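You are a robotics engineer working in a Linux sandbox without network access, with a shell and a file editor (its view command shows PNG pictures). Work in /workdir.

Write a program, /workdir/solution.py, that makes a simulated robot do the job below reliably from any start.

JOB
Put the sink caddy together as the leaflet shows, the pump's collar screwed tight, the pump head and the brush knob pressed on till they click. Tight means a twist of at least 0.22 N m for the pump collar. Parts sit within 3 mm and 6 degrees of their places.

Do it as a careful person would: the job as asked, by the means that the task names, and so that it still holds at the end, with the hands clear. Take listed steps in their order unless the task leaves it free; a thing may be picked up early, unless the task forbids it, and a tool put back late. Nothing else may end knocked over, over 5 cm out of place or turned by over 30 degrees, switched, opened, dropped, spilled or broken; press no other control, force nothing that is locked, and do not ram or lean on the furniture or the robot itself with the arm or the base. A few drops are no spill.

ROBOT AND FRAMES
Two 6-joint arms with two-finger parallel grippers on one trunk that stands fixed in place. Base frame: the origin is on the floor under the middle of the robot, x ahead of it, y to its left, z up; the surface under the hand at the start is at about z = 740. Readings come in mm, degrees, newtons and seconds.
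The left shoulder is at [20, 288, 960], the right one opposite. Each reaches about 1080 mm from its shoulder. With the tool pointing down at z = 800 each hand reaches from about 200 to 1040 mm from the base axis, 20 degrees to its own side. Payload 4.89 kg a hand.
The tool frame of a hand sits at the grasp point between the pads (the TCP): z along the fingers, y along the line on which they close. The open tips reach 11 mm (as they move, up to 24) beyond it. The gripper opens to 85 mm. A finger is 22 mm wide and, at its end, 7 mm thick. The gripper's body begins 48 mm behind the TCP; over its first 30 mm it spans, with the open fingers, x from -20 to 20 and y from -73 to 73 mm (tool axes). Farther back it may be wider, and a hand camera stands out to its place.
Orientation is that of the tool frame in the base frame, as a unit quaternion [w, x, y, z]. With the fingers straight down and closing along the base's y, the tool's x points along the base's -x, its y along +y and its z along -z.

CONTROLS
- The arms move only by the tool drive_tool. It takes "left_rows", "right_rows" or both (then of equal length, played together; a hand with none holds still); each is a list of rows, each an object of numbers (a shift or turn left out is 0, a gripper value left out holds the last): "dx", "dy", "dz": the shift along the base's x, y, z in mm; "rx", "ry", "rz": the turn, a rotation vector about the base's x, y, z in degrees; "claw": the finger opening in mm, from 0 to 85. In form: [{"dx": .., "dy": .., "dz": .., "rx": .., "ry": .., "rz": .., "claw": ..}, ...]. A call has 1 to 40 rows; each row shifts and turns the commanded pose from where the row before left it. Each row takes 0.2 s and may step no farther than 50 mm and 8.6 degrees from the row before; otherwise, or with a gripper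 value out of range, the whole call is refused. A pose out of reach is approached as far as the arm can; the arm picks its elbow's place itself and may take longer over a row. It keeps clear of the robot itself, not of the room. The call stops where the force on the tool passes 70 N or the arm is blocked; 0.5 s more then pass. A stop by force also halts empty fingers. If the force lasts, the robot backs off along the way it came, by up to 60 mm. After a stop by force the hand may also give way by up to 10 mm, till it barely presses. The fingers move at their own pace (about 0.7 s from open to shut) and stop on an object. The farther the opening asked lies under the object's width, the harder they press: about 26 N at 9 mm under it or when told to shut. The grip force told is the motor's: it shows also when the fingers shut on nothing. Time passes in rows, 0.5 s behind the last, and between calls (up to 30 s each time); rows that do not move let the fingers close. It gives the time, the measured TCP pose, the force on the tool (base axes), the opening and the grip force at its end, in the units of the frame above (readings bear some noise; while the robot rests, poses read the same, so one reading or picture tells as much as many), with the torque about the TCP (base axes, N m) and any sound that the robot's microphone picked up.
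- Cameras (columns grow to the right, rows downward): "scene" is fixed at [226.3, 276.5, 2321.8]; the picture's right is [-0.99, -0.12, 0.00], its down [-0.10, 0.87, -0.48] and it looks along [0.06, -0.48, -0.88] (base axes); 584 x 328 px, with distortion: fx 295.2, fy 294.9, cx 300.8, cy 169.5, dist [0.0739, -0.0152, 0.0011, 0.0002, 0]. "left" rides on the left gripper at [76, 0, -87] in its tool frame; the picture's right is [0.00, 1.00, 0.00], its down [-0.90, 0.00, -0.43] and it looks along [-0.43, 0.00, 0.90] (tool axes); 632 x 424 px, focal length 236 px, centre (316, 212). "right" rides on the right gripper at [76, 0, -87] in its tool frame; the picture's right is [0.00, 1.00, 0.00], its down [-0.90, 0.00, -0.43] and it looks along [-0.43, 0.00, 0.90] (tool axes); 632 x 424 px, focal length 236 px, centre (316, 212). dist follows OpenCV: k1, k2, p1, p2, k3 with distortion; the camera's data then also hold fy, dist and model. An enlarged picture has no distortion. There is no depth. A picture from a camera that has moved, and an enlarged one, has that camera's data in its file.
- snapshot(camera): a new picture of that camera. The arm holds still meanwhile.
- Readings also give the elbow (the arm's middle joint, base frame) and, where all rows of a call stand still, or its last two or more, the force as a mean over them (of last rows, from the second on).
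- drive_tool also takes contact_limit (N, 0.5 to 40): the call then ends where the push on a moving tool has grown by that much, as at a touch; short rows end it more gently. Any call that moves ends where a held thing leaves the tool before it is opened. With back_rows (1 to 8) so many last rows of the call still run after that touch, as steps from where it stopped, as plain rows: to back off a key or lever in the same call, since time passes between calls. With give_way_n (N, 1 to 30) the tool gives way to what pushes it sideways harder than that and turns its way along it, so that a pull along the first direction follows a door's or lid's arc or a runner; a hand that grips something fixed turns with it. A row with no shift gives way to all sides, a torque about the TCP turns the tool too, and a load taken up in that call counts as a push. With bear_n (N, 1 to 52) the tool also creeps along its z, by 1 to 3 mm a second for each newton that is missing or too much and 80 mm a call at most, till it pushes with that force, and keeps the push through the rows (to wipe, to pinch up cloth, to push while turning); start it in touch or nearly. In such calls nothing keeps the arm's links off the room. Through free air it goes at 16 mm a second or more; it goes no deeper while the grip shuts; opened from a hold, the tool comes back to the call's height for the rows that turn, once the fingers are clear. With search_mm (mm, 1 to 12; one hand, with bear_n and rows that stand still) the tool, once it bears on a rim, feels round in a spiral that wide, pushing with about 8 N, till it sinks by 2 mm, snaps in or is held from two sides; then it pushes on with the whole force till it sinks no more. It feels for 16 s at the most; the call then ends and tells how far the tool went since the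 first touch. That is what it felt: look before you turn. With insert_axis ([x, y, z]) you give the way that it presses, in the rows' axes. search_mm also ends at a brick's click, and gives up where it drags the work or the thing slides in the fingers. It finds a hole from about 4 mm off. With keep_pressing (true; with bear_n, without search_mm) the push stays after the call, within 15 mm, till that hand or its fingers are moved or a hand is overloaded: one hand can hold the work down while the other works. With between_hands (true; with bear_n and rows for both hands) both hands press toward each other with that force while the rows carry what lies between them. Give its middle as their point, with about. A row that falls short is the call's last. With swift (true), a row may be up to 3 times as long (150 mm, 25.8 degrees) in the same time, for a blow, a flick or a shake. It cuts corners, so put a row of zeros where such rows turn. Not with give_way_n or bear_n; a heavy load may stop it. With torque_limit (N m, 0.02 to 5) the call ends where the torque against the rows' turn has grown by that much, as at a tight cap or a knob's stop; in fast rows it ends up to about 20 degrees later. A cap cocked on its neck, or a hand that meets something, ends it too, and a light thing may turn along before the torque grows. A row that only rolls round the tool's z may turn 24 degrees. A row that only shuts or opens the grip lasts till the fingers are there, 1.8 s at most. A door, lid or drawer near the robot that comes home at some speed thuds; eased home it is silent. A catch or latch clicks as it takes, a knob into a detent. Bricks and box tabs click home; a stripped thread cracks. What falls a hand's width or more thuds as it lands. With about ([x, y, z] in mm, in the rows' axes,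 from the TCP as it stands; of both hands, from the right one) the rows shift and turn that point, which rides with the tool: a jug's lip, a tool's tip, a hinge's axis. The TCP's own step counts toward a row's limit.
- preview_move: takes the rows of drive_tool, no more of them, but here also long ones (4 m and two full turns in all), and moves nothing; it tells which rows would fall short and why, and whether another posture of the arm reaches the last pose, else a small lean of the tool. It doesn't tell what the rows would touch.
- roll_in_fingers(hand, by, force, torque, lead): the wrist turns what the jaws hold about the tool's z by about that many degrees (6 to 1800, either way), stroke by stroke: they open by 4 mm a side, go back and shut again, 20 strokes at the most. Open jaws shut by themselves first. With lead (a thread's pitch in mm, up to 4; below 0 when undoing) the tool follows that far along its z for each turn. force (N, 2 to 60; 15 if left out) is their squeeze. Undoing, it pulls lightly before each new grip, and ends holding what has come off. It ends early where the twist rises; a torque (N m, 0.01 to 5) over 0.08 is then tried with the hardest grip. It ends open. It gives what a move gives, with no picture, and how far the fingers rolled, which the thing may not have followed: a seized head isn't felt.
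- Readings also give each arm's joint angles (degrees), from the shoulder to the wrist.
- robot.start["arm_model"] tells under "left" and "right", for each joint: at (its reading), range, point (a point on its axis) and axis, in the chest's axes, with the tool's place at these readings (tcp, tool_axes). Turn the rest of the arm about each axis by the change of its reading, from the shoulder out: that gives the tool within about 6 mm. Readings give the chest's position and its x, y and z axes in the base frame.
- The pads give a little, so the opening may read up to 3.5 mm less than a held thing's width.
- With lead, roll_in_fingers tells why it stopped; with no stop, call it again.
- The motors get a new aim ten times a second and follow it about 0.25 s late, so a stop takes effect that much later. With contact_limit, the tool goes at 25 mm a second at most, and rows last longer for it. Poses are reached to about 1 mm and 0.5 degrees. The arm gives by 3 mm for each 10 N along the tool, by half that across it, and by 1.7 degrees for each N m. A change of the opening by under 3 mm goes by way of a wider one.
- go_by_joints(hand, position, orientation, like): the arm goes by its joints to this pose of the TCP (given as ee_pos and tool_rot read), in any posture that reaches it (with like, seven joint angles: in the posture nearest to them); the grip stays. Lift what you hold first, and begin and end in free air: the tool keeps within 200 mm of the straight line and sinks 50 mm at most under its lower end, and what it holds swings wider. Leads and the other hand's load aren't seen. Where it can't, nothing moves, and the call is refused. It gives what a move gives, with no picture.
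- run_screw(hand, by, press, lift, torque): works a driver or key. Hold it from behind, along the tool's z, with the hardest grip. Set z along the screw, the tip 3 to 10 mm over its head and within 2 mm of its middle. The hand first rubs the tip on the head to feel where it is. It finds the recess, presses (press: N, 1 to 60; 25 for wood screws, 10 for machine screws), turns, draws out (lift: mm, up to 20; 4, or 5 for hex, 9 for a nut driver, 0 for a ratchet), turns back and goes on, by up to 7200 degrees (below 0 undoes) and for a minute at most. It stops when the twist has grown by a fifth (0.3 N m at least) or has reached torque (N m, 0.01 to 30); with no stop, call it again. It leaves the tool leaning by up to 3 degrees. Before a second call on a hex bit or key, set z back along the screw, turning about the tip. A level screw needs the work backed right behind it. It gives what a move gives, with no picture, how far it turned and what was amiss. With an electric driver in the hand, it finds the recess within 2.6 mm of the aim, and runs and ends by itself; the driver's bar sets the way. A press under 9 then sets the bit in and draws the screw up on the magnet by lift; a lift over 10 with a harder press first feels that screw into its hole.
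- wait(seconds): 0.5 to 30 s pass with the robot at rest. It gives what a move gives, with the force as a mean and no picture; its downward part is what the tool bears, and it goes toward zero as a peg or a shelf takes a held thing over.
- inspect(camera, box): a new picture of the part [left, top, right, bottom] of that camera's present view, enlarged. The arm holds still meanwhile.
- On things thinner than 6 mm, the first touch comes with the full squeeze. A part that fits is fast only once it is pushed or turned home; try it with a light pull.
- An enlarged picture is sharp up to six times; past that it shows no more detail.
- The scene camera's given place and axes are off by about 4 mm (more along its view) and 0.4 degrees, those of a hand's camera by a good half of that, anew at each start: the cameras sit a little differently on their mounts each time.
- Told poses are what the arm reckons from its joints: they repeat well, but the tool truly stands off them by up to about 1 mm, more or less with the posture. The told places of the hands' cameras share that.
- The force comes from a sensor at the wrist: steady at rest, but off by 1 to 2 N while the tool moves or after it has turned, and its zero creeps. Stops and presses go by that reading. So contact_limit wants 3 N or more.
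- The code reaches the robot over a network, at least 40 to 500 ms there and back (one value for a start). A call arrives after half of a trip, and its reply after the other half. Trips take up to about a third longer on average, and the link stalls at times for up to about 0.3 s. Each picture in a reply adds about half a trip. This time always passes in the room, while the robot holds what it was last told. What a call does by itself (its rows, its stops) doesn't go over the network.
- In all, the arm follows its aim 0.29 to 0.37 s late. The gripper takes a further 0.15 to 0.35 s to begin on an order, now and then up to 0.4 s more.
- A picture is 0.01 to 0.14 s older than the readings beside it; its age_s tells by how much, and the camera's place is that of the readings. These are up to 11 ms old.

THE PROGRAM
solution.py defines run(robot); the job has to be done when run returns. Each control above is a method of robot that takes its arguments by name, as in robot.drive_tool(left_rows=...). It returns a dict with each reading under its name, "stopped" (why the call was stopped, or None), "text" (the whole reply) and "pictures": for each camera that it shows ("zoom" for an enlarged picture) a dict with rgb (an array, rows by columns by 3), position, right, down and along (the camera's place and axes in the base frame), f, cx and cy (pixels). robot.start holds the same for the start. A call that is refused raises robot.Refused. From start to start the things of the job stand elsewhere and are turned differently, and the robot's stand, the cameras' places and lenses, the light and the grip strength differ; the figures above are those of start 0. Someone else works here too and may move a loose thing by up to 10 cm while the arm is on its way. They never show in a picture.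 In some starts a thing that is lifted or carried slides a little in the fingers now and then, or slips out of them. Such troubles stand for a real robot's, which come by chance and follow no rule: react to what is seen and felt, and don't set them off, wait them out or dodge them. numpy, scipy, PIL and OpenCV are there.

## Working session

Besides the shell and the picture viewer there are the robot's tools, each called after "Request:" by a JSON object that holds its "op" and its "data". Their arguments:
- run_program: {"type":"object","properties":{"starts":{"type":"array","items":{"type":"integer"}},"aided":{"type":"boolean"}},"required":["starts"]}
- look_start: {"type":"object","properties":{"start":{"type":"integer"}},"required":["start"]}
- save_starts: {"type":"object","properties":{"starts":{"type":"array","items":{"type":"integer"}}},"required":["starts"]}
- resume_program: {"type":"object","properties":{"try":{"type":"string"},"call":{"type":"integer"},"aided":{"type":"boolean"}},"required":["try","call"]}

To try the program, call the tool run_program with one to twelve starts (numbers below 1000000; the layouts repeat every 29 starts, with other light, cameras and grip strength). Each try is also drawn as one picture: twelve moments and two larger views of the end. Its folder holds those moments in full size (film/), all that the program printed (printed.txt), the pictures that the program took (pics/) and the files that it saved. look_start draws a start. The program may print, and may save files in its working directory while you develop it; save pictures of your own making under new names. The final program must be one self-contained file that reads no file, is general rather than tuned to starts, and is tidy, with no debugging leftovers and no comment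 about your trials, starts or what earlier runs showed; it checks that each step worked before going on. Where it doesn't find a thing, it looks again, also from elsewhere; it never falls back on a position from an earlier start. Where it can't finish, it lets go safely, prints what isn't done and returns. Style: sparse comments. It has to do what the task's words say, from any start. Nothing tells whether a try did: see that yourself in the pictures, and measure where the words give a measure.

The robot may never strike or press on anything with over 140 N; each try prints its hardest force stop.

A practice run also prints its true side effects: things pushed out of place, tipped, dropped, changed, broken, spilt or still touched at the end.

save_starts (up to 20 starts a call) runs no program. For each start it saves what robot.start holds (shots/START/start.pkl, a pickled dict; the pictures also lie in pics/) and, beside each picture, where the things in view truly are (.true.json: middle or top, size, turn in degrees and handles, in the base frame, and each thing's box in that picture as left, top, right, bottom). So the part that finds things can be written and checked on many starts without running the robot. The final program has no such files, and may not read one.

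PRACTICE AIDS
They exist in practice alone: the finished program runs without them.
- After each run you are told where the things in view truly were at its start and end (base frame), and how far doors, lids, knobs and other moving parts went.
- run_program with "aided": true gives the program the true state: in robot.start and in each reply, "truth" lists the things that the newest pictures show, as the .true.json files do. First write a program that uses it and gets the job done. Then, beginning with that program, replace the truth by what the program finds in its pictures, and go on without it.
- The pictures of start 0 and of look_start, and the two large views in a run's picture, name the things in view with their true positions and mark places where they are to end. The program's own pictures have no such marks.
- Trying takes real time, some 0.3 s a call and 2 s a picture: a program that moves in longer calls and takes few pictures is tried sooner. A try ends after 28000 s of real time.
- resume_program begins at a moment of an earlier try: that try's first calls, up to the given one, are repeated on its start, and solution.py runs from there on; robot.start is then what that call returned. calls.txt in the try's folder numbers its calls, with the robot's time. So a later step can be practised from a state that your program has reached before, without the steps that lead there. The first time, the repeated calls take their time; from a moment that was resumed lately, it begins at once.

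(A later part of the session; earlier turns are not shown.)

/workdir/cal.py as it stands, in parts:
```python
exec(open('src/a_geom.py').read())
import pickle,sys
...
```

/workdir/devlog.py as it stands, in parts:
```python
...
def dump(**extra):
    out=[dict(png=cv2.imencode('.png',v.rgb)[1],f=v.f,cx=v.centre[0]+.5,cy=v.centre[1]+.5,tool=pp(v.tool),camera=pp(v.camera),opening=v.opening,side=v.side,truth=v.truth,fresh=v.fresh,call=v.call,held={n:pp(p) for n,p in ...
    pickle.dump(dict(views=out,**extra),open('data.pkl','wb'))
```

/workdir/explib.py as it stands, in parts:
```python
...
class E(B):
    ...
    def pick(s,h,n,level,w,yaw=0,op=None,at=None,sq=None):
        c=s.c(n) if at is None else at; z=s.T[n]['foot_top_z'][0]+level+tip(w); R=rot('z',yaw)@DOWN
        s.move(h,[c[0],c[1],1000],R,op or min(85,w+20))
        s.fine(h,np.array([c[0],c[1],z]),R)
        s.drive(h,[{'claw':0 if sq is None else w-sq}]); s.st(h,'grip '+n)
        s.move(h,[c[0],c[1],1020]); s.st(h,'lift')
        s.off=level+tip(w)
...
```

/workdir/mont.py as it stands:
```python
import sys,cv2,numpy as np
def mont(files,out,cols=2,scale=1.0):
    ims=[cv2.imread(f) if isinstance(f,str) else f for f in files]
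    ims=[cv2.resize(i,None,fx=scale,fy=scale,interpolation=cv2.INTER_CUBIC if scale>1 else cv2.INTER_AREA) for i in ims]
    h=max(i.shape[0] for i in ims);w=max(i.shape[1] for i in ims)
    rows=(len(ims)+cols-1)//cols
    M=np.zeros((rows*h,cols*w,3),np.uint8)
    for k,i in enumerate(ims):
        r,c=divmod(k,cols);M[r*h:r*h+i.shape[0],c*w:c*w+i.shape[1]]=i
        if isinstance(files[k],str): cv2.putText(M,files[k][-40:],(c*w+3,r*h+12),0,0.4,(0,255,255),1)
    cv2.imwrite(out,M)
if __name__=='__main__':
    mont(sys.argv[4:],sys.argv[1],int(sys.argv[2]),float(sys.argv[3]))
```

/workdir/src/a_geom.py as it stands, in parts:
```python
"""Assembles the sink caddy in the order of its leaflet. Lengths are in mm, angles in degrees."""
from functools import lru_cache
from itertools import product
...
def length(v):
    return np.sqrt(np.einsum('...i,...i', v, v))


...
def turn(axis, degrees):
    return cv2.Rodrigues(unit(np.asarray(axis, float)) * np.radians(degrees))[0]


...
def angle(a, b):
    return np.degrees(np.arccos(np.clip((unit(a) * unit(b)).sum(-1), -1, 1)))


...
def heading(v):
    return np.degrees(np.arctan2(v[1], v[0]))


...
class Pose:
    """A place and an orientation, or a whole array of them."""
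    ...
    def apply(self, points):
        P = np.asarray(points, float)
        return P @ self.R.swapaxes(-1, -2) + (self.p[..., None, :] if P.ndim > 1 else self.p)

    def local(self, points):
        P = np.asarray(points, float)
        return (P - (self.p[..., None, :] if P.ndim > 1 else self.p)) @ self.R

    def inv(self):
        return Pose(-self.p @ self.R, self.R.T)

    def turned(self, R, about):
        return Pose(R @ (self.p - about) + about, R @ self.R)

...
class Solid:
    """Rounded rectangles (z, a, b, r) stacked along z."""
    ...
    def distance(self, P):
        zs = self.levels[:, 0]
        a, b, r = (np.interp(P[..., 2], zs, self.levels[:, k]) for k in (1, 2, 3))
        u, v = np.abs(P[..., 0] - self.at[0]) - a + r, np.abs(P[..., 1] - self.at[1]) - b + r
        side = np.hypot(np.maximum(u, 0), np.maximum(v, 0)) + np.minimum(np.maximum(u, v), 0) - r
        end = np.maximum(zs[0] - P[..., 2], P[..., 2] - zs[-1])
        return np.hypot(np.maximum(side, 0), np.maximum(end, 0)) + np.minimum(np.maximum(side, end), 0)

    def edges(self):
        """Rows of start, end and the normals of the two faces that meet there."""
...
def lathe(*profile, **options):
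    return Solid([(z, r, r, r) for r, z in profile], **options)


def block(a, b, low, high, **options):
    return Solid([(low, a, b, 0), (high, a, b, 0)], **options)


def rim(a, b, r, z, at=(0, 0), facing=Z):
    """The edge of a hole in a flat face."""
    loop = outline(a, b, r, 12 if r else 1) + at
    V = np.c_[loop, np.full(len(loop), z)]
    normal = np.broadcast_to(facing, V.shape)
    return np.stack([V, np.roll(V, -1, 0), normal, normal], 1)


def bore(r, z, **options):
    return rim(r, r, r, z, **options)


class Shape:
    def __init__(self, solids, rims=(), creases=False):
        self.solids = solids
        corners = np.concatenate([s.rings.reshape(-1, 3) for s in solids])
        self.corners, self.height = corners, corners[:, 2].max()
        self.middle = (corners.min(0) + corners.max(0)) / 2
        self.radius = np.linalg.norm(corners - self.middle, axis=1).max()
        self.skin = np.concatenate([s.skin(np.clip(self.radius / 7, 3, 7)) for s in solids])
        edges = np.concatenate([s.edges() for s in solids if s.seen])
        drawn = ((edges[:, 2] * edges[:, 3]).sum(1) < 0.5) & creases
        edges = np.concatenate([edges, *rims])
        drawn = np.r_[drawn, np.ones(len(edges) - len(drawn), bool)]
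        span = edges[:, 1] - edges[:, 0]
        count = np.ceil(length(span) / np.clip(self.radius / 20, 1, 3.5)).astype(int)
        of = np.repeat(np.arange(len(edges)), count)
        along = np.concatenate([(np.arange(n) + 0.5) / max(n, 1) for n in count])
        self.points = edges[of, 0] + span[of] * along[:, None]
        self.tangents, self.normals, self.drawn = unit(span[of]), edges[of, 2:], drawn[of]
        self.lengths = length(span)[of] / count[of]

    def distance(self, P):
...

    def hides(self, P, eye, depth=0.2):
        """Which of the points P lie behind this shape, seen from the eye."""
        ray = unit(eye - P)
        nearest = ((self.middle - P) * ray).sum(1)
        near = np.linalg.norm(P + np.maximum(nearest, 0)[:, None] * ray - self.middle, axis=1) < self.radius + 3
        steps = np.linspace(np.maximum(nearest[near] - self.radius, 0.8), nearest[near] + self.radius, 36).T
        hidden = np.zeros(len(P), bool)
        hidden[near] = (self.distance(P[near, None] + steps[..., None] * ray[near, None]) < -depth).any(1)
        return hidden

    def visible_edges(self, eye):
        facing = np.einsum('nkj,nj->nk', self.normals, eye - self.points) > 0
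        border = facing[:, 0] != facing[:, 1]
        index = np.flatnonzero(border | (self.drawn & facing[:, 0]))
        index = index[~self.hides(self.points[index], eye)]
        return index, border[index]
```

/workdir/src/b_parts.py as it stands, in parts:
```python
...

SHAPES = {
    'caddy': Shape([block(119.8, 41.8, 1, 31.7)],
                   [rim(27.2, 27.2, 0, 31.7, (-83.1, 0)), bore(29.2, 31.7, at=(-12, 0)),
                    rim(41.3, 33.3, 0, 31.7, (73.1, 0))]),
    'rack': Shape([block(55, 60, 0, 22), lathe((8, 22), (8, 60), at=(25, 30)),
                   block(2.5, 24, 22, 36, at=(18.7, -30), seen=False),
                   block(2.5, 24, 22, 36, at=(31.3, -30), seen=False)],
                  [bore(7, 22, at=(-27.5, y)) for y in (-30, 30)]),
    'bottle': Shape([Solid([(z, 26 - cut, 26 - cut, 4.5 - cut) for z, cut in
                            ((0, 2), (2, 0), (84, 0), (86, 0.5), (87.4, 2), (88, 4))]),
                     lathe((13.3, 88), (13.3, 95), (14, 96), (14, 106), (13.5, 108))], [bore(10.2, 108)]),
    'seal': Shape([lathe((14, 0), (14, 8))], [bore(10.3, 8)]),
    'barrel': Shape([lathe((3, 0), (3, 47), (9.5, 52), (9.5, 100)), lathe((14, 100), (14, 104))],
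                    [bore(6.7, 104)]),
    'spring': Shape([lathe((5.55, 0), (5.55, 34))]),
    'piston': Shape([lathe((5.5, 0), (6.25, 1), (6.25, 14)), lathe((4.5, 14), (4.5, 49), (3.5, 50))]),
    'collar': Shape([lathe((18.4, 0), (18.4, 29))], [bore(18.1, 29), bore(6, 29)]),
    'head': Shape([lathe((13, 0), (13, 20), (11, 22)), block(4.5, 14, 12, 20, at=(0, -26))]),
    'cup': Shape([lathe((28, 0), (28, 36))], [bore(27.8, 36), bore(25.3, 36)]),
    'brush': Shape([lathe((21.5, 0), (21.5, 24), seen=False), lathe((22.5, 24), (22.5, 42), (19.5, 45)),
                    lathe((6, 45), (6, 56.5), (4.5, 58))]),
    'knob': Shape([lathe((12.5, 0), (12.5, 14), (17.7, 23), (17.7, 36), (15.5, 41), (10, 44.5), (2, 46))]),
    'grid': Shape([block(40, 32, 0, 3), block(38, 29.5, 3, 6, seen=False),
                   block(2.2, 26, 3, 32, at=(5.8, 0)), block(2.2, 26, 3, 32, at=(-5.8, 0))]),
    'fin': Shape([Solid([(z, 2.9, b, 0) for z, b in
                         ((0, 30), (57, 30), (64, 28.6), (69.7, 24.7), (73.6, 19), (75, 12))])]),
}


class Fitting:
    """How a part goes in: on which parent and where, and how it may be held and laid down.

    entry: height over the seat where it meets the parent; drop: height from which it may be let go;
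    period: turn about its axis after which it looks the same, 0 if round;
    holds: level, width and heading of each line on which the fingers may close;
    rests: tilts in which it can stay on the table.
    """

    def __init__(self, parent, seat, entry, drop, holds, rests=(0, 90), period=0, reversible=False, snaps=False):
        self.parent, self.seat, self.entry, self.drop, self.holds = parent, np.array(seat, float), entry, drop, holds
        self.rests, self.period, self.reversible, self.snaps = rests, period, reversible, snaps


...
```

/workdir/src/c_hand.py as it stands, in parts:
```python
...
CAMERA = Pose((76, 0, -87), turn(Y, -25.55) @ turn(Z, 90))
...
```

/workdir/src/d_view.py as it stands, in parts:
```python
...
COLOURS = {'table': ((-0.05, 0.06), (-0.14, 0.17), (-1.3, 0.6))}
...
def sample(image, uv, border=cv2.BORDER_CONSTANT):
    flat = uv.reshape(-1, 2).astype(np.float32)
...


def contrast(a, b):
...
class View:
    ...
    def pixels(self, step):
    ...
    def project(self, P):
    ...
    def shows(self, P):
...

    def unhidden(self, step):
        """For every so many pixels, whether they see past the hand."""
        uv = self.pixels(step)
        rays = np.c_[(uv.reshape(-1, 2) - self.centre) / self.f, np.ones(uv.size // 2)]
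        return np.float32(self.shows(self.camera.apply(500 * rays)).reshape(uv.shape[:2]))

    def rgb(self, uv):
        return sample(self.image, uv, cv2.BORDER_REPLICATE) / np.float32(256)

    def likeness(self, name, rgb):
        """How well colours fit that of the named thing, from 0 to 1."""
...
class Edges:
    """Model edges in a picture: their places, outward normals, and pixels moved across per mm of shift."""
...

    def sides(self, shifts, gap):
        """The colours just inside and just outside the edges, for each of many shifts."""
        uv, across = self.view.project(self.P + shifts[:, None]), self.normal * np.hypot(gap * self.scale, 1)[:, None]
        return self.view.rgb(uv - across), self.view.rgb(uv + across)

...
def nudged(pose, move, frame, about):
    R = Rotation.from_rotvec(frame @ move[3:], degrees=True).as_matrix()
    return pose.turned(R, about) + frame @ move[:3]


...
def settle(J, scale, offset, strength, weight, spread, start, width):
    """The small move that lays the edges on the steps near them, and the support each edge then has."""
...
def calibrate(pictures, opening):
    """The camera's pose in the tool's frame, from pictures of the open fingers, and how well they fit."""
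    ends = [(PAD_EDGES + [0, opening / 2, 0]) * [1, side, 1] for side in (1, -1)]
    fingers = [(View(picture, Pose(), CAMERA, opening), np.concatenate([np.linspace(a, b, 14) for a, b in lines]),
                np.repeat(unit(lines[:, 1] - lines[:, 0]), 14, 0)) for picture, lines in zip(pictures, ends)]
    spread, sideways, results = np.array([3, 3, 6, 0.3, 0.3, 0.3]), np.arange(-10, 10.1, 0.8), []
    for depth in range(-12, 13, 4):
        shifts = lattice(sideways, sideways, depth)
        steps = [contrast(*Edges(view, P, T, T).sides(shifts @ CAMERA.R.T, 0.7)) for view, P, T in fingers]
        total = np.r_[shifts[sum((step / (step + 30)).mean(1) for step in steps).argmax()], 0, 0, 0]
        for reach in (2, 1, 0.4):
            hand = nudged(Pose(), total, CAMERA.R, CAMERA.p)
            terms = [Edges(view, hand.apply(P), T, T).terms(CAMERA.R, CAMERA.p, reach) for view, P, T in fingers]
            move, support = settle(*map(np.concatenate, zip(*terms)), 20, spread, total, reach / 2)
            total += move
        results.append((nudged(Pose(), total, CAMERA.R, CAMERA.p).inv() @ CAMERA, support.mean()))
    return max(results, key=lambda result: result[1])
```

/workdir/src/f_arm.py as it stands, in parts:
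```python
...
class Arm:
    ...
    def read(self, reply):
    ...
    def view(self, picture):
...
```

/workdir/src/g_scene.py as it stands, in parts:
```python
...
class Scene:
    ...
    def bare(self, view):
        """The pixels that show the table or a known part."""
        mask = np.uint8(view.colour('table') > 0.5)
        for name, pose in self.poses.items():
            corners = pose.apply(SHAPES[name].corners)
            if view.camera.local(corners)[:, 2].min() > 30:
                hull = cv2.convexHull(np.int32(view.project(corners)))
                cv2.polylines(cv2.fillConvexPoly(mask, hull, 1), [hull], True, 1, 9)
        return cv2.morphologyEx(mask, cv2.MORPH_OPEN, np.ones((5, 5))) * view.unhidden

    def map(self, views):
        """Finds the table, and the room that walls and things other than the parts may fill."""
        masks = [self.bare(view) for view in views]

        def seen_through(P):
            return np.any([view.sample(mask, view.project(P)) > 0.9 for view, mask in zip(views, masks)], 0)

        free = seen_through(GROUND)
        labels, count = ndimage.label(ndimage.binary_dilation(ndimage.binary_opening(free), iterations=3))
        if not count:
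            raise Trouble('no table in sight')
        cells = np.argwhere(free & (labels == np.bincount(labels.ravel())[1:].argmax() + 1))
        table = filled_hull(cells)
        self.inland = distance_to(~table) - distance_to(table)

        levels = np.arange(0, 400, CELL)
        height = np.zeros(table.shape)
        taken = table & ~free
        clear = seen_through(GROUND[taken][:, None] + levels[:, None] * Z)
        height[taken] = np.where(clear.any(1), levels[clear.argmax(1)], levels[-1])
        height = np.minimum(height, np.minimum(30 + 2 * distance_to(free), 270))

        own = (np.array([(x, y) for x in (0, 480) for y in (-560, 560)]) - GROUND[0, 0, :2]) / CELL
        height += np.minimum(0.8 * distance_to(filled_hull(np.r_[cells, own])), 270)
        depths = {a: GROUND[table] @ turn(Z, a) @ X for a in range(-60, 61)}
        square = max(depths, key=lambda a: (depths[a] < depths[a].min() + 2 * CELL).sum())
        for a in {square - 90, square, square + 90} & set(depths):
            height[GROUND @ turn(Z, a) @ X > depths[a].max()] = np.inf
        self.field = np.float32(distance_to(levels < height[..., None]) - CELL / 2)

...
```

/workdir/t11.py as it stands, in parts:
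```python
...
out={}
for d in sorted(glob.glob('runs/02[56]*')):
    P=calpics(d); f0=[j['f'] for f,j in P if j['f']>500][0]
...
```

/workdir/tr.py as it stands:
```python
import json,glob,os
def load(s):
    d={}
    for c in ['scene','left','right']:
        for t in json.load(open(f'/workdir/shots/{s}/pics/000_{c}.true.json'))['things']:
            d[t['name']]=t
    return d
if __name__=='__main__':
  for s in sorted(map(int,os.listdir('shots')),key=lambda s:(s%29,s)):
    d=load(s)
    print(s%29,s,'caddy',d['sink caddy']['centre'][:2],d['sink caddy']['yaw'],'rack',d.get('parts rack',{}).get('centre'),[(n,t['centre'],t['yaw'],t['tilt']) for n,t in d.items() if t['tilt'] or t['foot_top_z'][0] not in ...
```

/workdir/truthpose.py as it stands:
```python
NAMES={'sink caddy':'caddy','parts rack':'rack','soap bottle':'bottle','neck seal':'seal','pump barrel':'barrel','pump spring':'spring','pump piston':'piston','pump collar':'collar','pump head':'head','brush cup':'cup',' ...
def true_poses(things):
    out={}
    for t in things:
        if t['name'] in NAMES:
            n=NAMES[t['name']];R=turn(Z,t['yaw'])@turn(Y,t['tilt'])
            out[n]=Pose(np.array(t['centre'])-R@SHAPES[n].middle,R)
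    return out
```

```bash
cd /workdir && python - <<'E'
s=open('src/d_view.py').read()
s=s.replace('''    def sides(self, shifts, gap):
        """The colours just inside and just outside the edges, for each of many shifts."""
        uv, across = self.view.project(self.P + shifts[:, None]), self.normal * np.hypot(gap * self.scale, 1)[:, None]
''','''    def sides(self, P, gap):
        """The colours just inside and just outside the edges, were they at the places P."""
        uv, across = self.view.project(P), self.normal * np.hypot(gap * self.scale, 1)[:, None]
''')
s=s.replace("""        steps = [contrast(*Edges(view, P, T, T).sides(shifts @ CAMERA.R.T, 0.7)) for view, P, T in fingers]
""","""        steps = [contrast(*Edges(view, P, T, T).sides(P + shifts[:, None] @ CAMERA.R.T, 0.7)) for view, P, T in fingers]
""")
s=s.replace("""    R = Rotation.from_rotvec(frame @ move[3:], degrees=True).as_matrix()
    return pose.turned(R, about) + frame @ move[:3]""","""    R = Rotation.from_rotvec(move[..., 3:] @ frame.T, degrees=True).as_matrix()
    return pose.turned(R, about) + move[..., :3] @ frame.T""")
open('src/d_view.py','w').write(s)
s=open('src/g_scene.py').read()
a=s.index("        mask = np.uint8(view.colour('table')"); b=s.index("    def map(")
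s=s[:a]+'''        mask = np.uint8(view.likeness('table', view.rgb(view.pixels(2))) > 0.5)
        for name, pose in self.poses.items():
            corners = pose.apply(SHAPES[name].corners)
            if view.camera.local(corners)[:, 2].min() > 30:
                hull = cv2.convexHull(np.int32(view.project(corners) / 2))
                cv2.polylines(cv2.fillConvexPoly(mask, hull, 1), [hull], True, 1, 5)
        return cv2.morphologyEx(mask, cv2.MORPH_OPEN, np.ones((3, 3))) * view.unhidden

'''+s[b:]
s=s.replace('"""The pixels that show the table or a known part."""','"""At half size, the pixels that show the table or a known part."""')
s=s.replace("view.sample(mask, view.project(P)) > 0.9","sample(mask, view.project(P) / 2) > 230")
open('src/g_scene.py','w').write(s)
s=open('src/d_view.py').read()
a=s.index("    def unhidden("); b=s.index("    def rgb(")
s=s[:a]+'''    @cached_property
    def unhidden(self):
        """A mask, at half size, of what the hand leaves in sight."""
        uv = self.pixels(8) + 3.5
        rays = np.c_[(uv.reshape(-1, 2) - self.centre) / self.f, np.ones(uv.size // 2)]
        shown = np.uint8(255 * self.shows(self.camera.apply(500 * rays))).reshape(uv.shape[:2])
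        return cv2.erode(cv2.resize(shown, tuple(self.size // 2), interpolation=cv2.INTER_NEAREST), None)

'''+s[b:]
open('src/d_view.py','w').write(s)
s=open('src/a_geom.py').read()
s=s.replace("from functools import lru_cache","from functools import cached_property, lru_cache")
open('src/a_geom.py','w').write(s)
E
cat > src/e_fit.py <<'E'


# ---------------------------------------------------------------- fitting a part to pictures

SCATTER = np.r_[np.zeros((1, 6)), np.random.default_rng(0).uniform(-1, 1, (199, 6))]


def thinned(items, count):
    return items[np.linspace(0, len(items) - 1, min(count, len(items))).astype(int)]


def in_sight(view, P, name, others):
    shown = view.shows(P)
    for other, pose in {**others, **view.held}.items():
        if other != name and shown.any():
            shown[shown] = ~SHAPES[other].hides(pose.local(P[shown]), pose.local(view.camera.p))
    return shown


class Sight:
    """What one picture should show of a part in a given pose: edges, and points of its skin."""

    def __init__(self, view, name, pose, others, count):
        shape = SHAPES[name]
        self.view, self.name = view, name
        index, skin = shape.visible_edges(pose.local(view.camera.p)), thinned(shape.skin, 48)
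        full = shape.lengths[index].sum()
        index = thinned(index, count)
        shown = in_sight(view, pose.apply(np.r_[shape.points[index], skin]), name, others)
        self.lengths = (shape.lengths[index] * full / shape.lengths[index].sum())[shown[:len(index)]]
        self.share = self.lengths.sum() / full
        self.skin, index = skin[shown[len(index):]], index[shown[:len(index)]]
        self.points = shape.points[index]
        self.edges = Edges(view, pose.apply(self.points), shape.tangents[index] @ pose.R.T,
                           shape.normals[index].sum(1) @ pose.R.T)

    def colour(self, poses):
        rgb = self.view.rgb(self.view.project(poses.apply(self.skin)))
        return (self.view.likeness(self.name, rgb).sum(-1) + 0.5) / (len(self.skin) + 1)

    def score(self, poses, gap):
        inner, outer = self.edges.sides(poses.apply(self.points), gap)
        step = contrast(inner, outer)
        fits = step / (step + 25) * (0.25 + self.view.likeness(self.name, inner))
        return np.average(fits, -1, self.lengths) + 0.5 * self.colour(poses)


def sights(views, name, pose, others, count):
    found = [Sight(view, name, pose, others, count) for view in views]
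    return [sight for sight in found if sight.share > 0.12]


def search(name, pose, views, others, spread, frame, scales):
    """The best of many poses scattered round a guess, in ever narrower rounds."""
    shape, seen, best = SHAPES[name], sights(views, name, pose, others, 64), 0
    for scale in scales if seen else ():
        poses = nudged(pose, SCATTER * spread * scale, frame, pose.apply(shape.middle))
        gap = np.clip(scale * spread[0] / 4, 1, 1.2 + shape.radius / 30)
        scores = np.average([sight.score(poses, gap) for sight in seen], 0, [sight.share for sight in seen])
        best, pose = scores.max(), poses[scores.argmax()]
    return best, pose, frame


def refine(name, guess, views, others, spread, frame):
    """Lays the part's edges on those in the pictures; gives the quality of the fit, from 0 to 1, and the pose."""
    about, total, pose = guess.apply(SHAPES[name].middle), np.zeros(6), guess
    for reach in (2, 1, 0.5):
        seen = sights(views, name, pose, others, 260)
        if not seen:
            return 0, guess
        terms = [(*sight.edges.terms(frame, about + frame @ total[:3], reach), sight.lengths / 20) for sight in seen]
        terms = [np.concatenate(term) for term in zip(*terms)]
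        move, support = settle(*terms, spread / 2, total, reach / 2)
        total += move
        pose = nudged(guess, total, frame, about)
    colour = np.mean([sight.colour(pose) for sight in seen])
    return np.average(support, 0, terms[-1]) * min(2 * colour, 1), pose


def fit(name, guesses, views, others, spread, frame=None):
    """The part's pose near one of the guesses; spread tells how far it may shift along and turn about the frame's axes."""
    spread = np.array(spread, float)
    found = [search(name, guess, views, others, spread, turn(Z, heading(guess.axis)) if frame is None else frame, [1])
             for guess in guesses]
    for keep, scales in ((4, [0.6, 0.35]), (2, [0.25, 0.12])):
        found = sorted(found, key=lambda entry: -entry[0])[:keep]
        found = [search(name, pose, views, others, spread, axes, scales) for _, pose, axes in found]
    return max((refine(name, pose, views, others, spread, axes) for _, pose, axes in found), key=lambda entry: entry[0])
E
python - <<'E'
s=open('/workdir/src/a_geom.py').read()
s=s.replace("""        index = index[~self.hides(self.points[index], eye)]
        return index, border[index]""","""        return index[~self.hides(self.points[index], eye)]""")
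s=s.replace("""        steps = np.linspace(np.maximum(nearest[near] - self.radius, 0.8), nearest[near] + self.radius, 36).T
        hidden = np.zeros(len(P), bool)
        hidden[near] = (self.distance(P[near, None] + steps[..., None] * ray[near, None]) < -depth).any(1)
        return hidden""","""        if near.any():
            steps = np.linspace(np.maximum(nearest[near] - self.radius, 0.8), nearest[near] + self.radius, 36).T
            near[near] = (self.distance(P[near, None] + steps[..., None] * ray[near, None]) < -depth).any(1)
        return near""").replace("near = np.linalg.norm(P + np.maximum(nearest, 0)[:, None] * ray - self.middle, axis=1) < self.radius + 3","near = length(P + np.maximum(nearest, 0)[:, None] * ray - self.middle) < self.radius + 3")
open('/workdir/src/a_geom.py','w').write(s)
E
cat > dev.py <<'E'
import glob,pickle,json,sys,os,time
for f in sorted(glob.glob('/workdir/src/*.py')): exec(compile(open(f).read(),f,'exec'))
exec(open('/workdir/truthpose.py').read())
from mont import mont
from tr import load
np.set_printoptions(precision=2,suppress=True,linewidth=200)
MOUNTS=pickle.load(open('/workdir/mounts.pkl','rb'))
def tp(t,n):
    R=turn(Z,t['yaw'])@turn(Y,t['tilt']); return Pose(np.array(t['centre'])-R@SHAPES[n].middle,R)
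def records(d):
    if os.path.exists(d+'/data.pkl'): return pickle.load(open(d+'/data.pkl','rb'))['views']
    out=[]; f=open(d+'/views.pkl','rb')
    while True:
        try: out.append(pickle.load(f))
        except Exception: return out
def load_views(d,pick=lambda r:True):
    out=[]; tint={'left':[],'right':[]}; R=records(d)
    last={r['side']:Pose(*r['tool']).inv()@Pose(*r['camera']) for r in R}
    for i,r in enumerate(R):
        r['id']=i; side=r['side']
        if not pick(r) and (r['tag']!='survey' or len(tint[side])>4): continue
        tool=Pose(*r['tool']); m=Pose(*MOUNTS[d,side][1:]) if (d,side) in MOUNTS else last[side]
        v=View(dict(rgb=cv2.imdecode(r['png'],1),f=r['f'],cx=r['cx'],cy=r['cy']),tool,m,r['opening'],np.median(tint[side],0) if tint[side] else None)
        if r['tag']=='survey' and v.table_tint is not None: tint[side].append(v.table_tint)
        if not pick(r): continue
        v.png=r['png']; v.id=i; v.tag=r['tag']; v.side=side; v.truth=r['truth']; v.fresh=r['fresh']; v.call=r['call']; v.held={n:Pose(*p) for n,p in r['held'].items()}; out.append(v)
    return out
def overlay(v,poses,flip=True,scale=1,others={},text=''):
    im=cv2.resize(cv2.imdecode(v.png,1)[...,::-1],None,fx=scale,fy=scale,interpolation=cv2.INTER_CUBIC)
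    for n,p in poses.items():
        S=Sight(v,n,p,others,400)
        for u in (S.edges.uv+.5)*scale-.5: cv2.circle(im,(int(round(u[0]*16)),int(round(u[1]*16))),14,(255,0,255),-1,cv2.LINE_AA,4) if abs(u).max()<3000 else 0
    im=im[::-1,::-1].copy() if flip else im
    cv2.putText(im,'%s %s %s'%(getattr(v,'id',''),getattr(v,'tag',''),text),(4,22),0,.8,(0,255,255),2)
    return im
DATA=[d for d in sorted(glob.glob('runs/02[56]*')) if os.path.exists(d+'/data.pkl')]
E
cat > t12.py <<'E'
exec(open('dev.py').read())
for n in SHAPES: COLOURS.setdefault(n,((-3,3),)*3)
REF={}; Q={n:[] for n in SHAPES}; Er={n:[] for n in SHAPES}; ims={}
for d in DATA:
    V=load_views(d,lambda r:r['tag'] in SHAPES); REF[d]={}
    for n in SHAPES:
        vs=[v for v in V if v.tag==n]
        if not vs or n not in vs[-1].truth: continue
        T=vs[-1].truth; others={k:tp(t,k) for k,t in T.items() if t['tilt']<5}; g=tp(T[n],n); lying=T[n]['tilt']>5
        gs=[g.turned(turn(Z,a),g.apply(SHAPES[n].middle)) for a in range(0,360,20)] if lying else [g]
        q,p=fit(n,gs,vs,others,(2,2,2,0,3*lying,12 if lying else 2))
        REF[d][n]=(np.array(p.p),np.array(p.R)); Q[n].append(q); Er[n].append(p.apply(SHAPES[n].middle)-T[n]['centre'])
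        ims[d,n]=[overlay(v,{n:p},others=others,text='%.2f'%q) for v in vs]
pickle.dump(REF,open('ref.pkl','wb'))
for n in SHAPES: print(n,np.array(Q[n]),'err',np.mean(Er[n],0),np.std(Er[n],0))
mont([ims[DATA[3],n][0] for n in SHAPES if (DATA[3],n) in ims],'view/a.png',4,.8)
E
time python t12.py
```

```text
caddy [0.79 0.83 0.8  0.82 0.88 0.78 0.82 0.85 0.83] err [-0.23 -0.27 -0.23] [0.74 0.87 0.45]
rack [0.65 0.69 0.69 0.76 0.65 0.66 0.74 0.64 0.69] err [-0.15  0.05 -0.76] [0.49 0.36 0.35]
bottle [0.52 0.61 0.56 0.53 0.46 0.6  0.61 0.57 0.59] err [ 0.11 -0.07 -0.71] [0.57 0.42 0.23]
seal [0.79 0.74 0.75 0.67 0.75 0.63 0.77 0.71 0.73] err [-0.14 -0.15 -0.4 ] [0.5  0.6  0.66]
barrel [0.61 0.57 0.69 0.58 0.53 0.63 0.66 0.5  0.6 ] err [-0.2  -0.03 -0.04] [0.75 0.43 0.53]
spring [0.75 0.46 0.68 0.77 0.67 0.73 0.7  0.61 0.69] err [-0.25 -0.24 -0.46] [0.78 0.71 1.31]
piston [0.83 0.84 0.85 0.83 0.85 0.84 0.85 0.8  0.71] err [-0.06 -0.04 -0.26] [0.5  0.47 0.68]
collar [0.57 0.63 0.64 0.72 0.65 0.62 0.67 0.59 0.6 ] err [-0.16 -0.25  0.31] [0.74 0.41 0.42]
head [0.63 0.6  0.63 0.54 0.56 0.48 0.58 0.5  0.58] err [-0.22 -0.13 -0.4 ] [0.99 0.5  0.81]
cup [0.53 0.55 0.5  0.61 0.55 0.55 0.6  0.66 0.45] err [ 0.19 -0.31 -0.83] [0.82 0.65 0.34]
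brush [0.64 0.72 0.71 0.67 0.64 0.7  0.69 0.66 0.63] err [-0.17 -0.54  1.21] [0.55 0.79 0.37]
knob [0.48 0.44 0.44 0.47 0.41 0.47 0.41 0.47 0.46] err [-0.5  -0.04  0.87] [0.35 0.71 0.34]
grid [0.62 0.75 0.72 0.79 0.66 0.69 0.7  0.78 0.72] err [-0.48 -0.44 -0.47] [0.78 0.57 0.29]
fin [0.68 0.71 0.67 0.57 0.68 0.7  0.63 0.67 0.6 ] err [-0.01 -0.36  0.66] [0.45 0.35 0.66]
real	0m17.131s
user	0m17.025s
sys	0m0.391s
```

View /workdir/view/a.png

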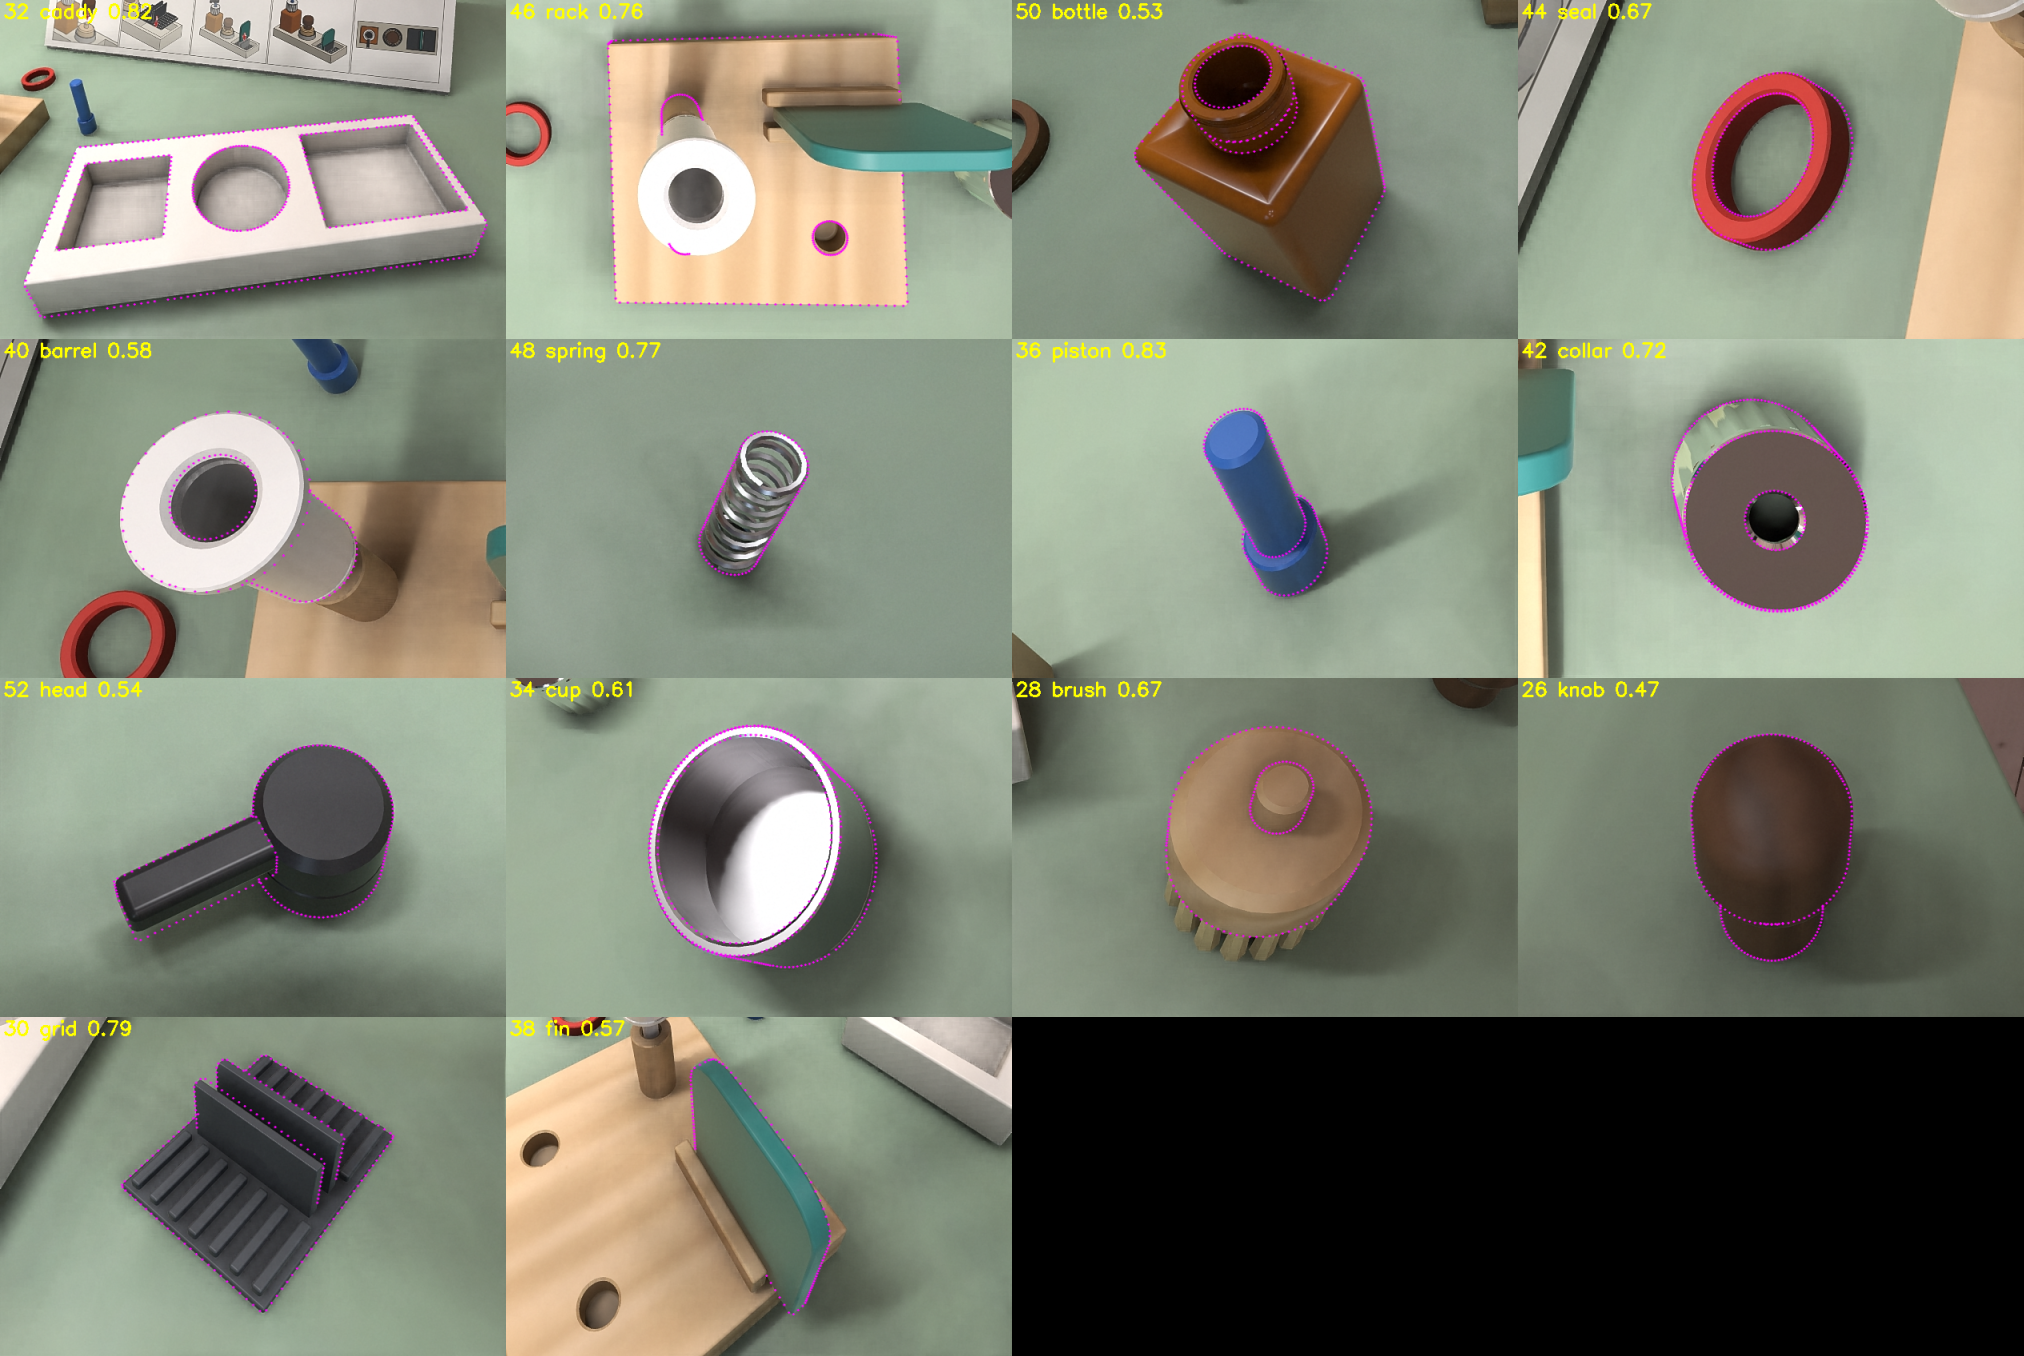

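```bash
cd /workdir && cat > t13.py <<'E'
exec(open('dev.py').read())
for n in SHAPES: COLOURS[n]=((-3,3),)*3
REF=pickle.load(open('ref.pkl','rb'))
M={
'caddy':("Shape([block(a,b,l,h)],[rim(c,c,0,h,(x1,0)),bore(r,h,at=(x2,0)),rim(d,e,0,h,(x3,0))])",dict(a=119.8,b=41.8,l=1,h=31.7,c=27.2,x1=-83.1,r=29.2,x2=-12,d=41.3,e=33.3,x3=73.1)),
'bottle':("Shape([Solid([(z,26-cut,26-cut,max(r-cut,.5)) for z,cut in((0,c0),(c0,0),(h-c1,0),(h-c1/2,c1*.134),(h-c1*.134,c1/2),(h,c1))]),lathe((r1,h),(r1,108-c2),(r1-c2,108))],[bore(b,bz)])",dict(r=4.5,c0=2,h=88,c1=4,r1=13.8,c2=.8,b=10.2,bz=108)),
'seal':("Shape([lathe((r-c,0),(r,c),(r,8-c),(r-c,8))],[bore(b,bz)])",dict(r=14,c=.5,b=10.3,bz=8)),
'barrel':("Shape([lathe((r0,0),(r0,z0),(r1,z1),(r1,z2)),lathe((r2,z2),(r2,104-c),(r2-c,104))],[bore(b,104)])",dict(r0=3,z0=47,r1=9.5,z1=52,z2=100,r2=14,c=.7,b=8.2)),
'piston':("Shape([lathe((r0-c0,0),(r0,c0),(r0,z0)),lathe((r1,z0),(r1,50-c),(r1-c,50))])",dict(r0=6.25,c0=.8,z0=14,r1=4.5,c=1)),
'collar':("Shape([lathe((r,0),(r,h))],[bore(a,h),bore(b,h)])",dict(r=18.4,h=29,a=18.1,b=6)),
'head':("Shape([lathe((r0,0),(r,z0),(r,22-c),(r-c,22)),Solid([(l,a-k,b-k,0),(l+k,a,b,0),(h-k,a,b,0),(h,a-k,b-k,0)],at=(0,-26))])",dict(r0=12.5,z0=1,r=13,c=2,l=13,h=20,a=4.5,b=14,k=1.2)),
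'cup':("Shape([lathe((r-c0,0),(r,c0),(r,h))],[bore(a,h),bore(b,h)])",dict(r=28,c0=1,h=36,a=27.8,b=25.3)),
'brush':("Shape([lathe((21.5,0),(21.5,l),seen=False),lathe((r-c0,l),(r,l+c0),(r,h-c),(r-c,h)),lathe((p,h),(p,t-k),(p-k,t))])",dict(l=24,r=22.5,c0=1,h=45,c=3,p=6,t=58,k=1.5)),
'knob':("Shape([lathe((r0,0),(r1,z1),(r2,z2),(r3,z3),(r4,z4),(r5,44.5),(r6,46))])",dict(r0=12.5,r1=12.5,z1=14,r2=17.7,z2=23,r3=17.7,z3=36,r4=15.5,z4=41,r5=10,r6=3)),
'grid':("Shape([block(a,b,0,t),block(38,29.5,t,6,seen=False),block(w,l,3,h,at=(x,0)),block(w,l,3,h,at=(-x,0))])",dict(a=40,b=32,t=3,w=2.2,l=26,h=32,x=5.8)),
'fin':("Shape([Solid([(z,t,b,0) for z,b in[(0,w)]+[(h-r+r*np.sin(a),w-r+r*np.cos(a)) for a in np.radians([0,22.5,45,67.5,90])]])])",dict(t=2.9,w=30,h=75,r=18)),
}
for n in sys.argv[1:]:
    S=[]
    for d in DATA:
        if n in REF[d]:
            vs=load_views(d,lambda r:r['tag']==n); p=Pose(*REF[d][n])
            if angle(p.axis,Z)<1: p=p+(vs[-1].truth[n]['foot_top_z'][0]-p.p[2])*Z
            S.append((vs,p,{k:Pose(*v) for k,v in REF[d].items() if length(v[0]-p.p)<120}))
    src,P=M[n]
    def ev(P,show=False):
        try: SHAPES[n]=eval(src,{**globals(),**P})
        except Exception: return 0
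        R=[refine(n,p,vs,o,np.array((2,2,.12,0,0,2) if angle(p.axis,Z)<1 else (2,2,2,0,2,2)),turn(Z,heading(p.axis))) for vs,p,o in S]
        if show: print('   dz',np.array([r[1].p[2]-s[1].p[2] for r,s in zip(R,S)]))
        return np.mean([r[0] for r in R])
    best=q0=ev(P); P0=dict(P)
    for st in (.6,.3,.3,.15):
        for k in P:
            for sg in (1,-1):
                moved=False
                for _ in range(4):
                    Q={**P,k:P[k]+sg*st}
                    if Q[k]*P0[k]<=0.01: break
                    q=ev(Q)
                    if q>best+.001: best,P,moved=q,Q,True
                    else: break
                if moved: break
    print(n,'%.2f -> %.2f'%(q0,best),{k:round(v,2) for k,v in P.items()},flush=True); ev(P,True)
E
export OMP_NUM_THREADS=1 OPENBLAS_NUM_THREADS=1; (python t13.py caddy bottle seal barrel piston collar > o1.txt &  python t13.py head cup brush knob grid fin > o2.txt; wait); cat o1.txt o2.txt; python -c "
from tr import load
print({k:v['size'] for k,v in load(21).items()})"
```

```text
caddy 0.78 -> 0.87 {'a': 120.1, 'b': 41.8, 'l': 3.4, 'h': 31.1, 'c': 27.05, 'x1': -83.1, 'r': 29.2, 'x2': -12, 'd': 41.3, 'e': 33.3, 'x3': 73.1}
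   dz [ 0.04  0.07 -0.03 -0.   -0.06 -0.02 -0.05  0.08  0.  ]
bottle 0.53 -> 0.75 {'r': 5.7, 'c0': 4.4, 'h': 88.15, 'c1': 5.35, 'r1': 13.8, 'c2': 0.5, 'b': 10.35, 'bz': 107.4}
   dz [-0.01  0.02  0.02  0.03  0.02 -0.01  0.    0.01 -0.04]
seal 0.61 -> 0.72 {'r': 14.3, 'c': 0.8, 'b': 10.9, 'bz': 8.3}
   dz [ 0.01  0.01 -0.02  0.   -0.02  0.    0.01 -0.01 -0.02]
barrel 0.57 -> 0.70 {'r0': 3, 'z0': 46.7, 'r1': 9.8, 'z1': 52.6, 'z2': 100, 'r2': 14, 'c': 0.1, 'b': 7.9}
   dz [-0.01  0.02  0.01  0.01 -0.01  0.   -0.12 -0.01 -0.01]
piston 0.81 -> 0.81 {'r0': 6.25, 'c0': 0.8, 'z0': 14, 'r1': 4.5, 'c': 1}
   dz [-0.01  0.01 -0.    0.   -0.01  0.01  0.   -0.    0.  ]
collar 0.61 -> 0.63 {'r': 18.1, 'h': 29, 'a': 18.1, 'b': 6}
   dz [-0.    0.02 -0.    0.   -0.02 -0.01 -0.    0.   -0.  ]
head 0.64 -> 0.67 {'r0': 12.5, 'z0': 0.4, 'r': 13, 'c': 2.3, 'l': 13.6, 'h': 20.15, 'a': 4.5, 'b': 13.85, 'k': 1.2}
   dz [ 0.01  0.01  0.01  0.01 -0.01  0.   -0.01 -0.01 -0.  ]
cup 0.54 -> 0.66 {'r': 27.7, 'c0': 1.3, 'h': 36, 'a': 27.65, 'b': 25.75}
   dz [ 0.02  0.01  0.01 -0.03  0.02  0.03 -0.03  0.01  0.02]
brush 0.50 -> 0.67 {'l': 23.7, 'r': 22.5, 'c0': 1, 'h': 46.35, 'c': 3, 'p': 6, 't': 58.6, 'k': 1.5}
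   dz [-0.01  0.02  0.01  0.01 -0.    0.01 -0.02  0.01 -0.02]
knob 0.42 -> 0.74 {'r0': 12.95, 'r1': 11.9, 'z1': 14, 'r2': 18.0, 'z2': 22.7, 'r3': 18.0, 'z3': 36.6, 'r4': 16.4, 'z4': 40.4, 'r5': 10, 'r6': 3}
   dz [ 0.01  0.    0.01 -0.   -0.01 -0.01 -0.02  0.02  0.02]
grid 0.68 -> 0.75 {'a': 39.85, 'b': 31.7, 't': 2.85, 'w': 2.2, 'l': 26, 'h': 31.4, 'x': 5.8}
   dz [ 0.01  0.02 -0.03 -0.    0.01  0.01  0.01  0.01 -0.01]
fin 0.64 -> 0.77 {'t': 2.9, 'w': 29.55, 'h': 74.4, 'r': 15.15}
   dz [ 0.01  0.01  0.   -0.01  0.   -0.    0.01  0.01 -0.02]
{'sink caddy': [240.0, 84.0, 32.0], 'drain grid': [80.0, 64.0, 32.0], 'sponge fin': [6.0, 60.0, 75.0], 'brush cup': [56.0, 56.0, 36.0], 'brush head': [45.0, 45.0, 58.0], 'soap bottle': [52.0, 52.0, 108.0], 'pump barrel': [28.0, 28.0, 104.0], 'pump spring': [11.0, 11.0, 34.0], 'pump piston': [13.0, 13.0, 50.0], 'brush knob': [36.0, 36.0, 46.0], 'pump collar': [37.0, 37.0, 29.0], 'pump head': [26.0, 53.0, 22.0], 'parts rack': [110.0, 120.0, 60.0], 'cracked seal': [51.0, 51.0, 10.0]}
```

```bash
cd /workdir && python - <<'E'
s=open('src/b_parts.py').read()
a=s.index("SHAPES = {"); b=s.index("class Fitting")
s=s[:a]+'''SHAPES = {
    'caddy': Shape([block(120, 41.8, 0, 3.4, seen=False), block(120, 41.8, 3.4, 31.4)],
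                   [rim(27.1, 27.1, 0, 31.4, (-83.1, 0)), bore(29.2, 31.4, at=(-12, 0)),
                    rim(41.2, 33.2, 0, 31.4, (73.1, 0))]),
    'rack': Shape([block(54.8, 59.8, 0, 21.5), lathe((8, 21.5), (8, 60), at=(25, 30)),
                   block(2.5, 24, 22, 36, at=(18.7, -30), seen=False),
                   block(2.5, 24, 22, 36, at=(31.3, -30), seen=False)],
                  [bore(7, 21.5, at=(-27.5, y)) for y in (-30, 30)]),
    'bottle': Shape([Solid([(z, 26 - cut, 26 - cut, 5.8 - cut) for z, cut in
                            ((0, 4), (4, 0), (82.8, 0), (85.5, 0.7), (87.4, 2.7), (88.2, 5.3))]),
                     lathe((13.8, 88.2), (13.8, 107.5), (13.3, 108))], [bore(10.35, 107.85)]),
    'seal': Shape([lathe((13.4, 0), (14.1, 0.7), (14.1, 7.4), (13.5, 8))], [bore(10.8, 8)]),
    'barrel': Shape([lathe((3, 0), (3, 47), (9.7, 52.5), (9.7, 100)), lathe((14, 100), (14, 104))], [bore(7.9, 104)]),
    'spring': Shape([lathe((5.55, 0), (5.55, 34))]),
    'piston': Shape([lathe((5.5, 0), (6.25, 0.8), (6.25, 14)), lathe((4.5, 14), (4.5, 49), (3.5, 50))]),
    'collar': Shape([lathe((18.2, 0), (18.2, 29))], [bore(18.1, 29), bore(6, 29)]),
    'head': Shape([lathe((13, 0), (13, 19.8), (10.8, 22)),
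                   Solid([(z, 4.5 - cut, 14 - cut, 0) for z, cut in ((13.6, 1.2), (14.8, 0), (19, 0), (20.2, 1.2))],
                         at=(0, -26))]),
    'cup': Shape([lathe((26.5, 0), (27.8, 1.3), (27.8, 36))], [bore(27.7, 36), bore(25.8, 36)]),
    'brush': Shape([lathe((21.5, 0), (21.5, 24), seen=False), lathe((21.5, 24), (22.5, 25), (22.5, 43), (19.5, 46)),
                    lathe((6, 46), (6, 56.8), (4.7, 58.2))]),
    'knob': Shape([lathe((13, 0), (12, 14), (18, 22.7), (18, 36.6), (16.4, 40.4), (10, 44.5), (3, 46))]),
    'grid': Shape([block(39.9, 31.8, 0, 3), block(38, 29.5, 3, 6, seen=False),
                   block(2.2, 26, 3, 31.6, at=(5.8, 0)), block(2.2, 26, 3, 31.6, at=(-5.8, 0))]),
    'fin': Shape([Solid([(z, 2.9, b, 0) for z, b in
                         ((0, 29.7), (59.6, 29.7), (65.3, 28.6), (70.2, 25.3), (73.5, 20.4), (74.6, 14.7))])]),
}


'''+s[b:]
open('src/b_parts.py','w').write(s)
s=open('src/a_geom.py').read()
s=s.replace("def __init__(self, solids, rims=(), creases=False):","def __init__(self, solids, rims=()):")
s=s.replace("""        edges = np.concatenate([s.edges() for s in solids if s.seen])
        drawn = ((edges[:, 2] * edges[:, 3]).sum(1) < 0.5) & creases
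        edges = np.concatenate([edges, *rims])
        drawn = np.r_[drawn, np.ones(len(edges) - len(drawn), bool)]
""","""        edges = np.concatenate([*rims, *(s.edges() for s in solids if s.seen)])
        drawn = np.arange(len(edges)) < sum(map(len, rims))
""")
s=s.replace("def rim(a, b, r, z, at=(0, 0), facing=Z):","def rim(a, b, r, z, at=(0, 0), facing=Z):")
open('src/a_geom.py','w').write(s)
E
sed -i "s/^mont(.*/mont([ims[DATA[4],n][1] for n in ('seal','barrel','cup','brush','collar','bottle')],'view\/a.png',3,1)/" t12.py; export OMP_NUM_THREADS=1; python t12.py | cut -c1-110
```

```text
caddy [0.83 0.86 0.87 0.87 0.86 0.84 0.92 0.94 0.89] err [-0.3  -0.22 -0.54] [0.8  0.87 0.38]
rack [0.67 0.72 0.78 0.71 0.71 0.68 0.73 0.67 0.73] err [-0.22  0.13  0.07] [0.51 0.41 0.28]
bottle [0.73 0.78 0.77 0.74 0.67 0.78 0.79 0.76 0.7 ] err [-0.02 -0.09 -0.03] [0.53 0.55 0.31]
seal [0.78 0.65 0.74 0.66 0.76 0.62 0.73 0.71 0.66] err [-0.07 -0.12  0.  ] [0.42 0.53 0.51]
barrel [0.67 0.61 0.83 0.59 0.66 0.71 0.79 0.59 0.73] err [-0.11 -0.05 -0.01] [0.58 0.38 0.53]
spring [0.75 0.46 0.68 0.77 0.67 0.73 0.7  0.61 0.69] err [-0.25 -0.24 -0.46] [0.78 0.71 1.31]
piston [0.83 0.84 0.86 0.83 0.86 0.84 0.86 0.8  0.71] err [-0.06 -0.04 -0.24] [0.5  0.47 0.67]
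collar [0.6  0.66 0.68 0.72 0.66 0.63 0.67 0.63 0.64] err [-0.22 -0.29  0.42] [0.73 0.41 0.37]
head [0.72 0.74 0.77 0.83 0.76 0.58 0.78 0.73 0.73] err [-0.3  -0.14  0.09] [0.82 0.47 0.78]
cup [0.4  0.47 0.43 0.71 0.62 0.41 0.69 0.75 0.37] err [ 0.03 -0.55 -1.44] [0.82 0.53 1.08]
brush [0.65 0.74 0.72 0.7  0.64 0.71 0.7  0.67 0.63] err [-0.17 -0.54  0.34] [0.55 0.79 0.38]
knob [0.74 0.78 0.73 0.77 0.79 0.76 0.85 0.8  0.69] err [-0.23 -0.1   0.04] [0.41 0.64 0.4 ]
grid [0.68 0.78 0.78 0.79 0.76 0.72 0.78 0.78 0.71] err [-0.45 -0.43 -0.37] [0.75 0.62 0.26]
fin [0.81 0.81 0.82 0.79 0.64 0.82 0.81 0.74 0.78] err [-0.23 -0.3   0.18] [0.48 0.34 0.4 ]
```

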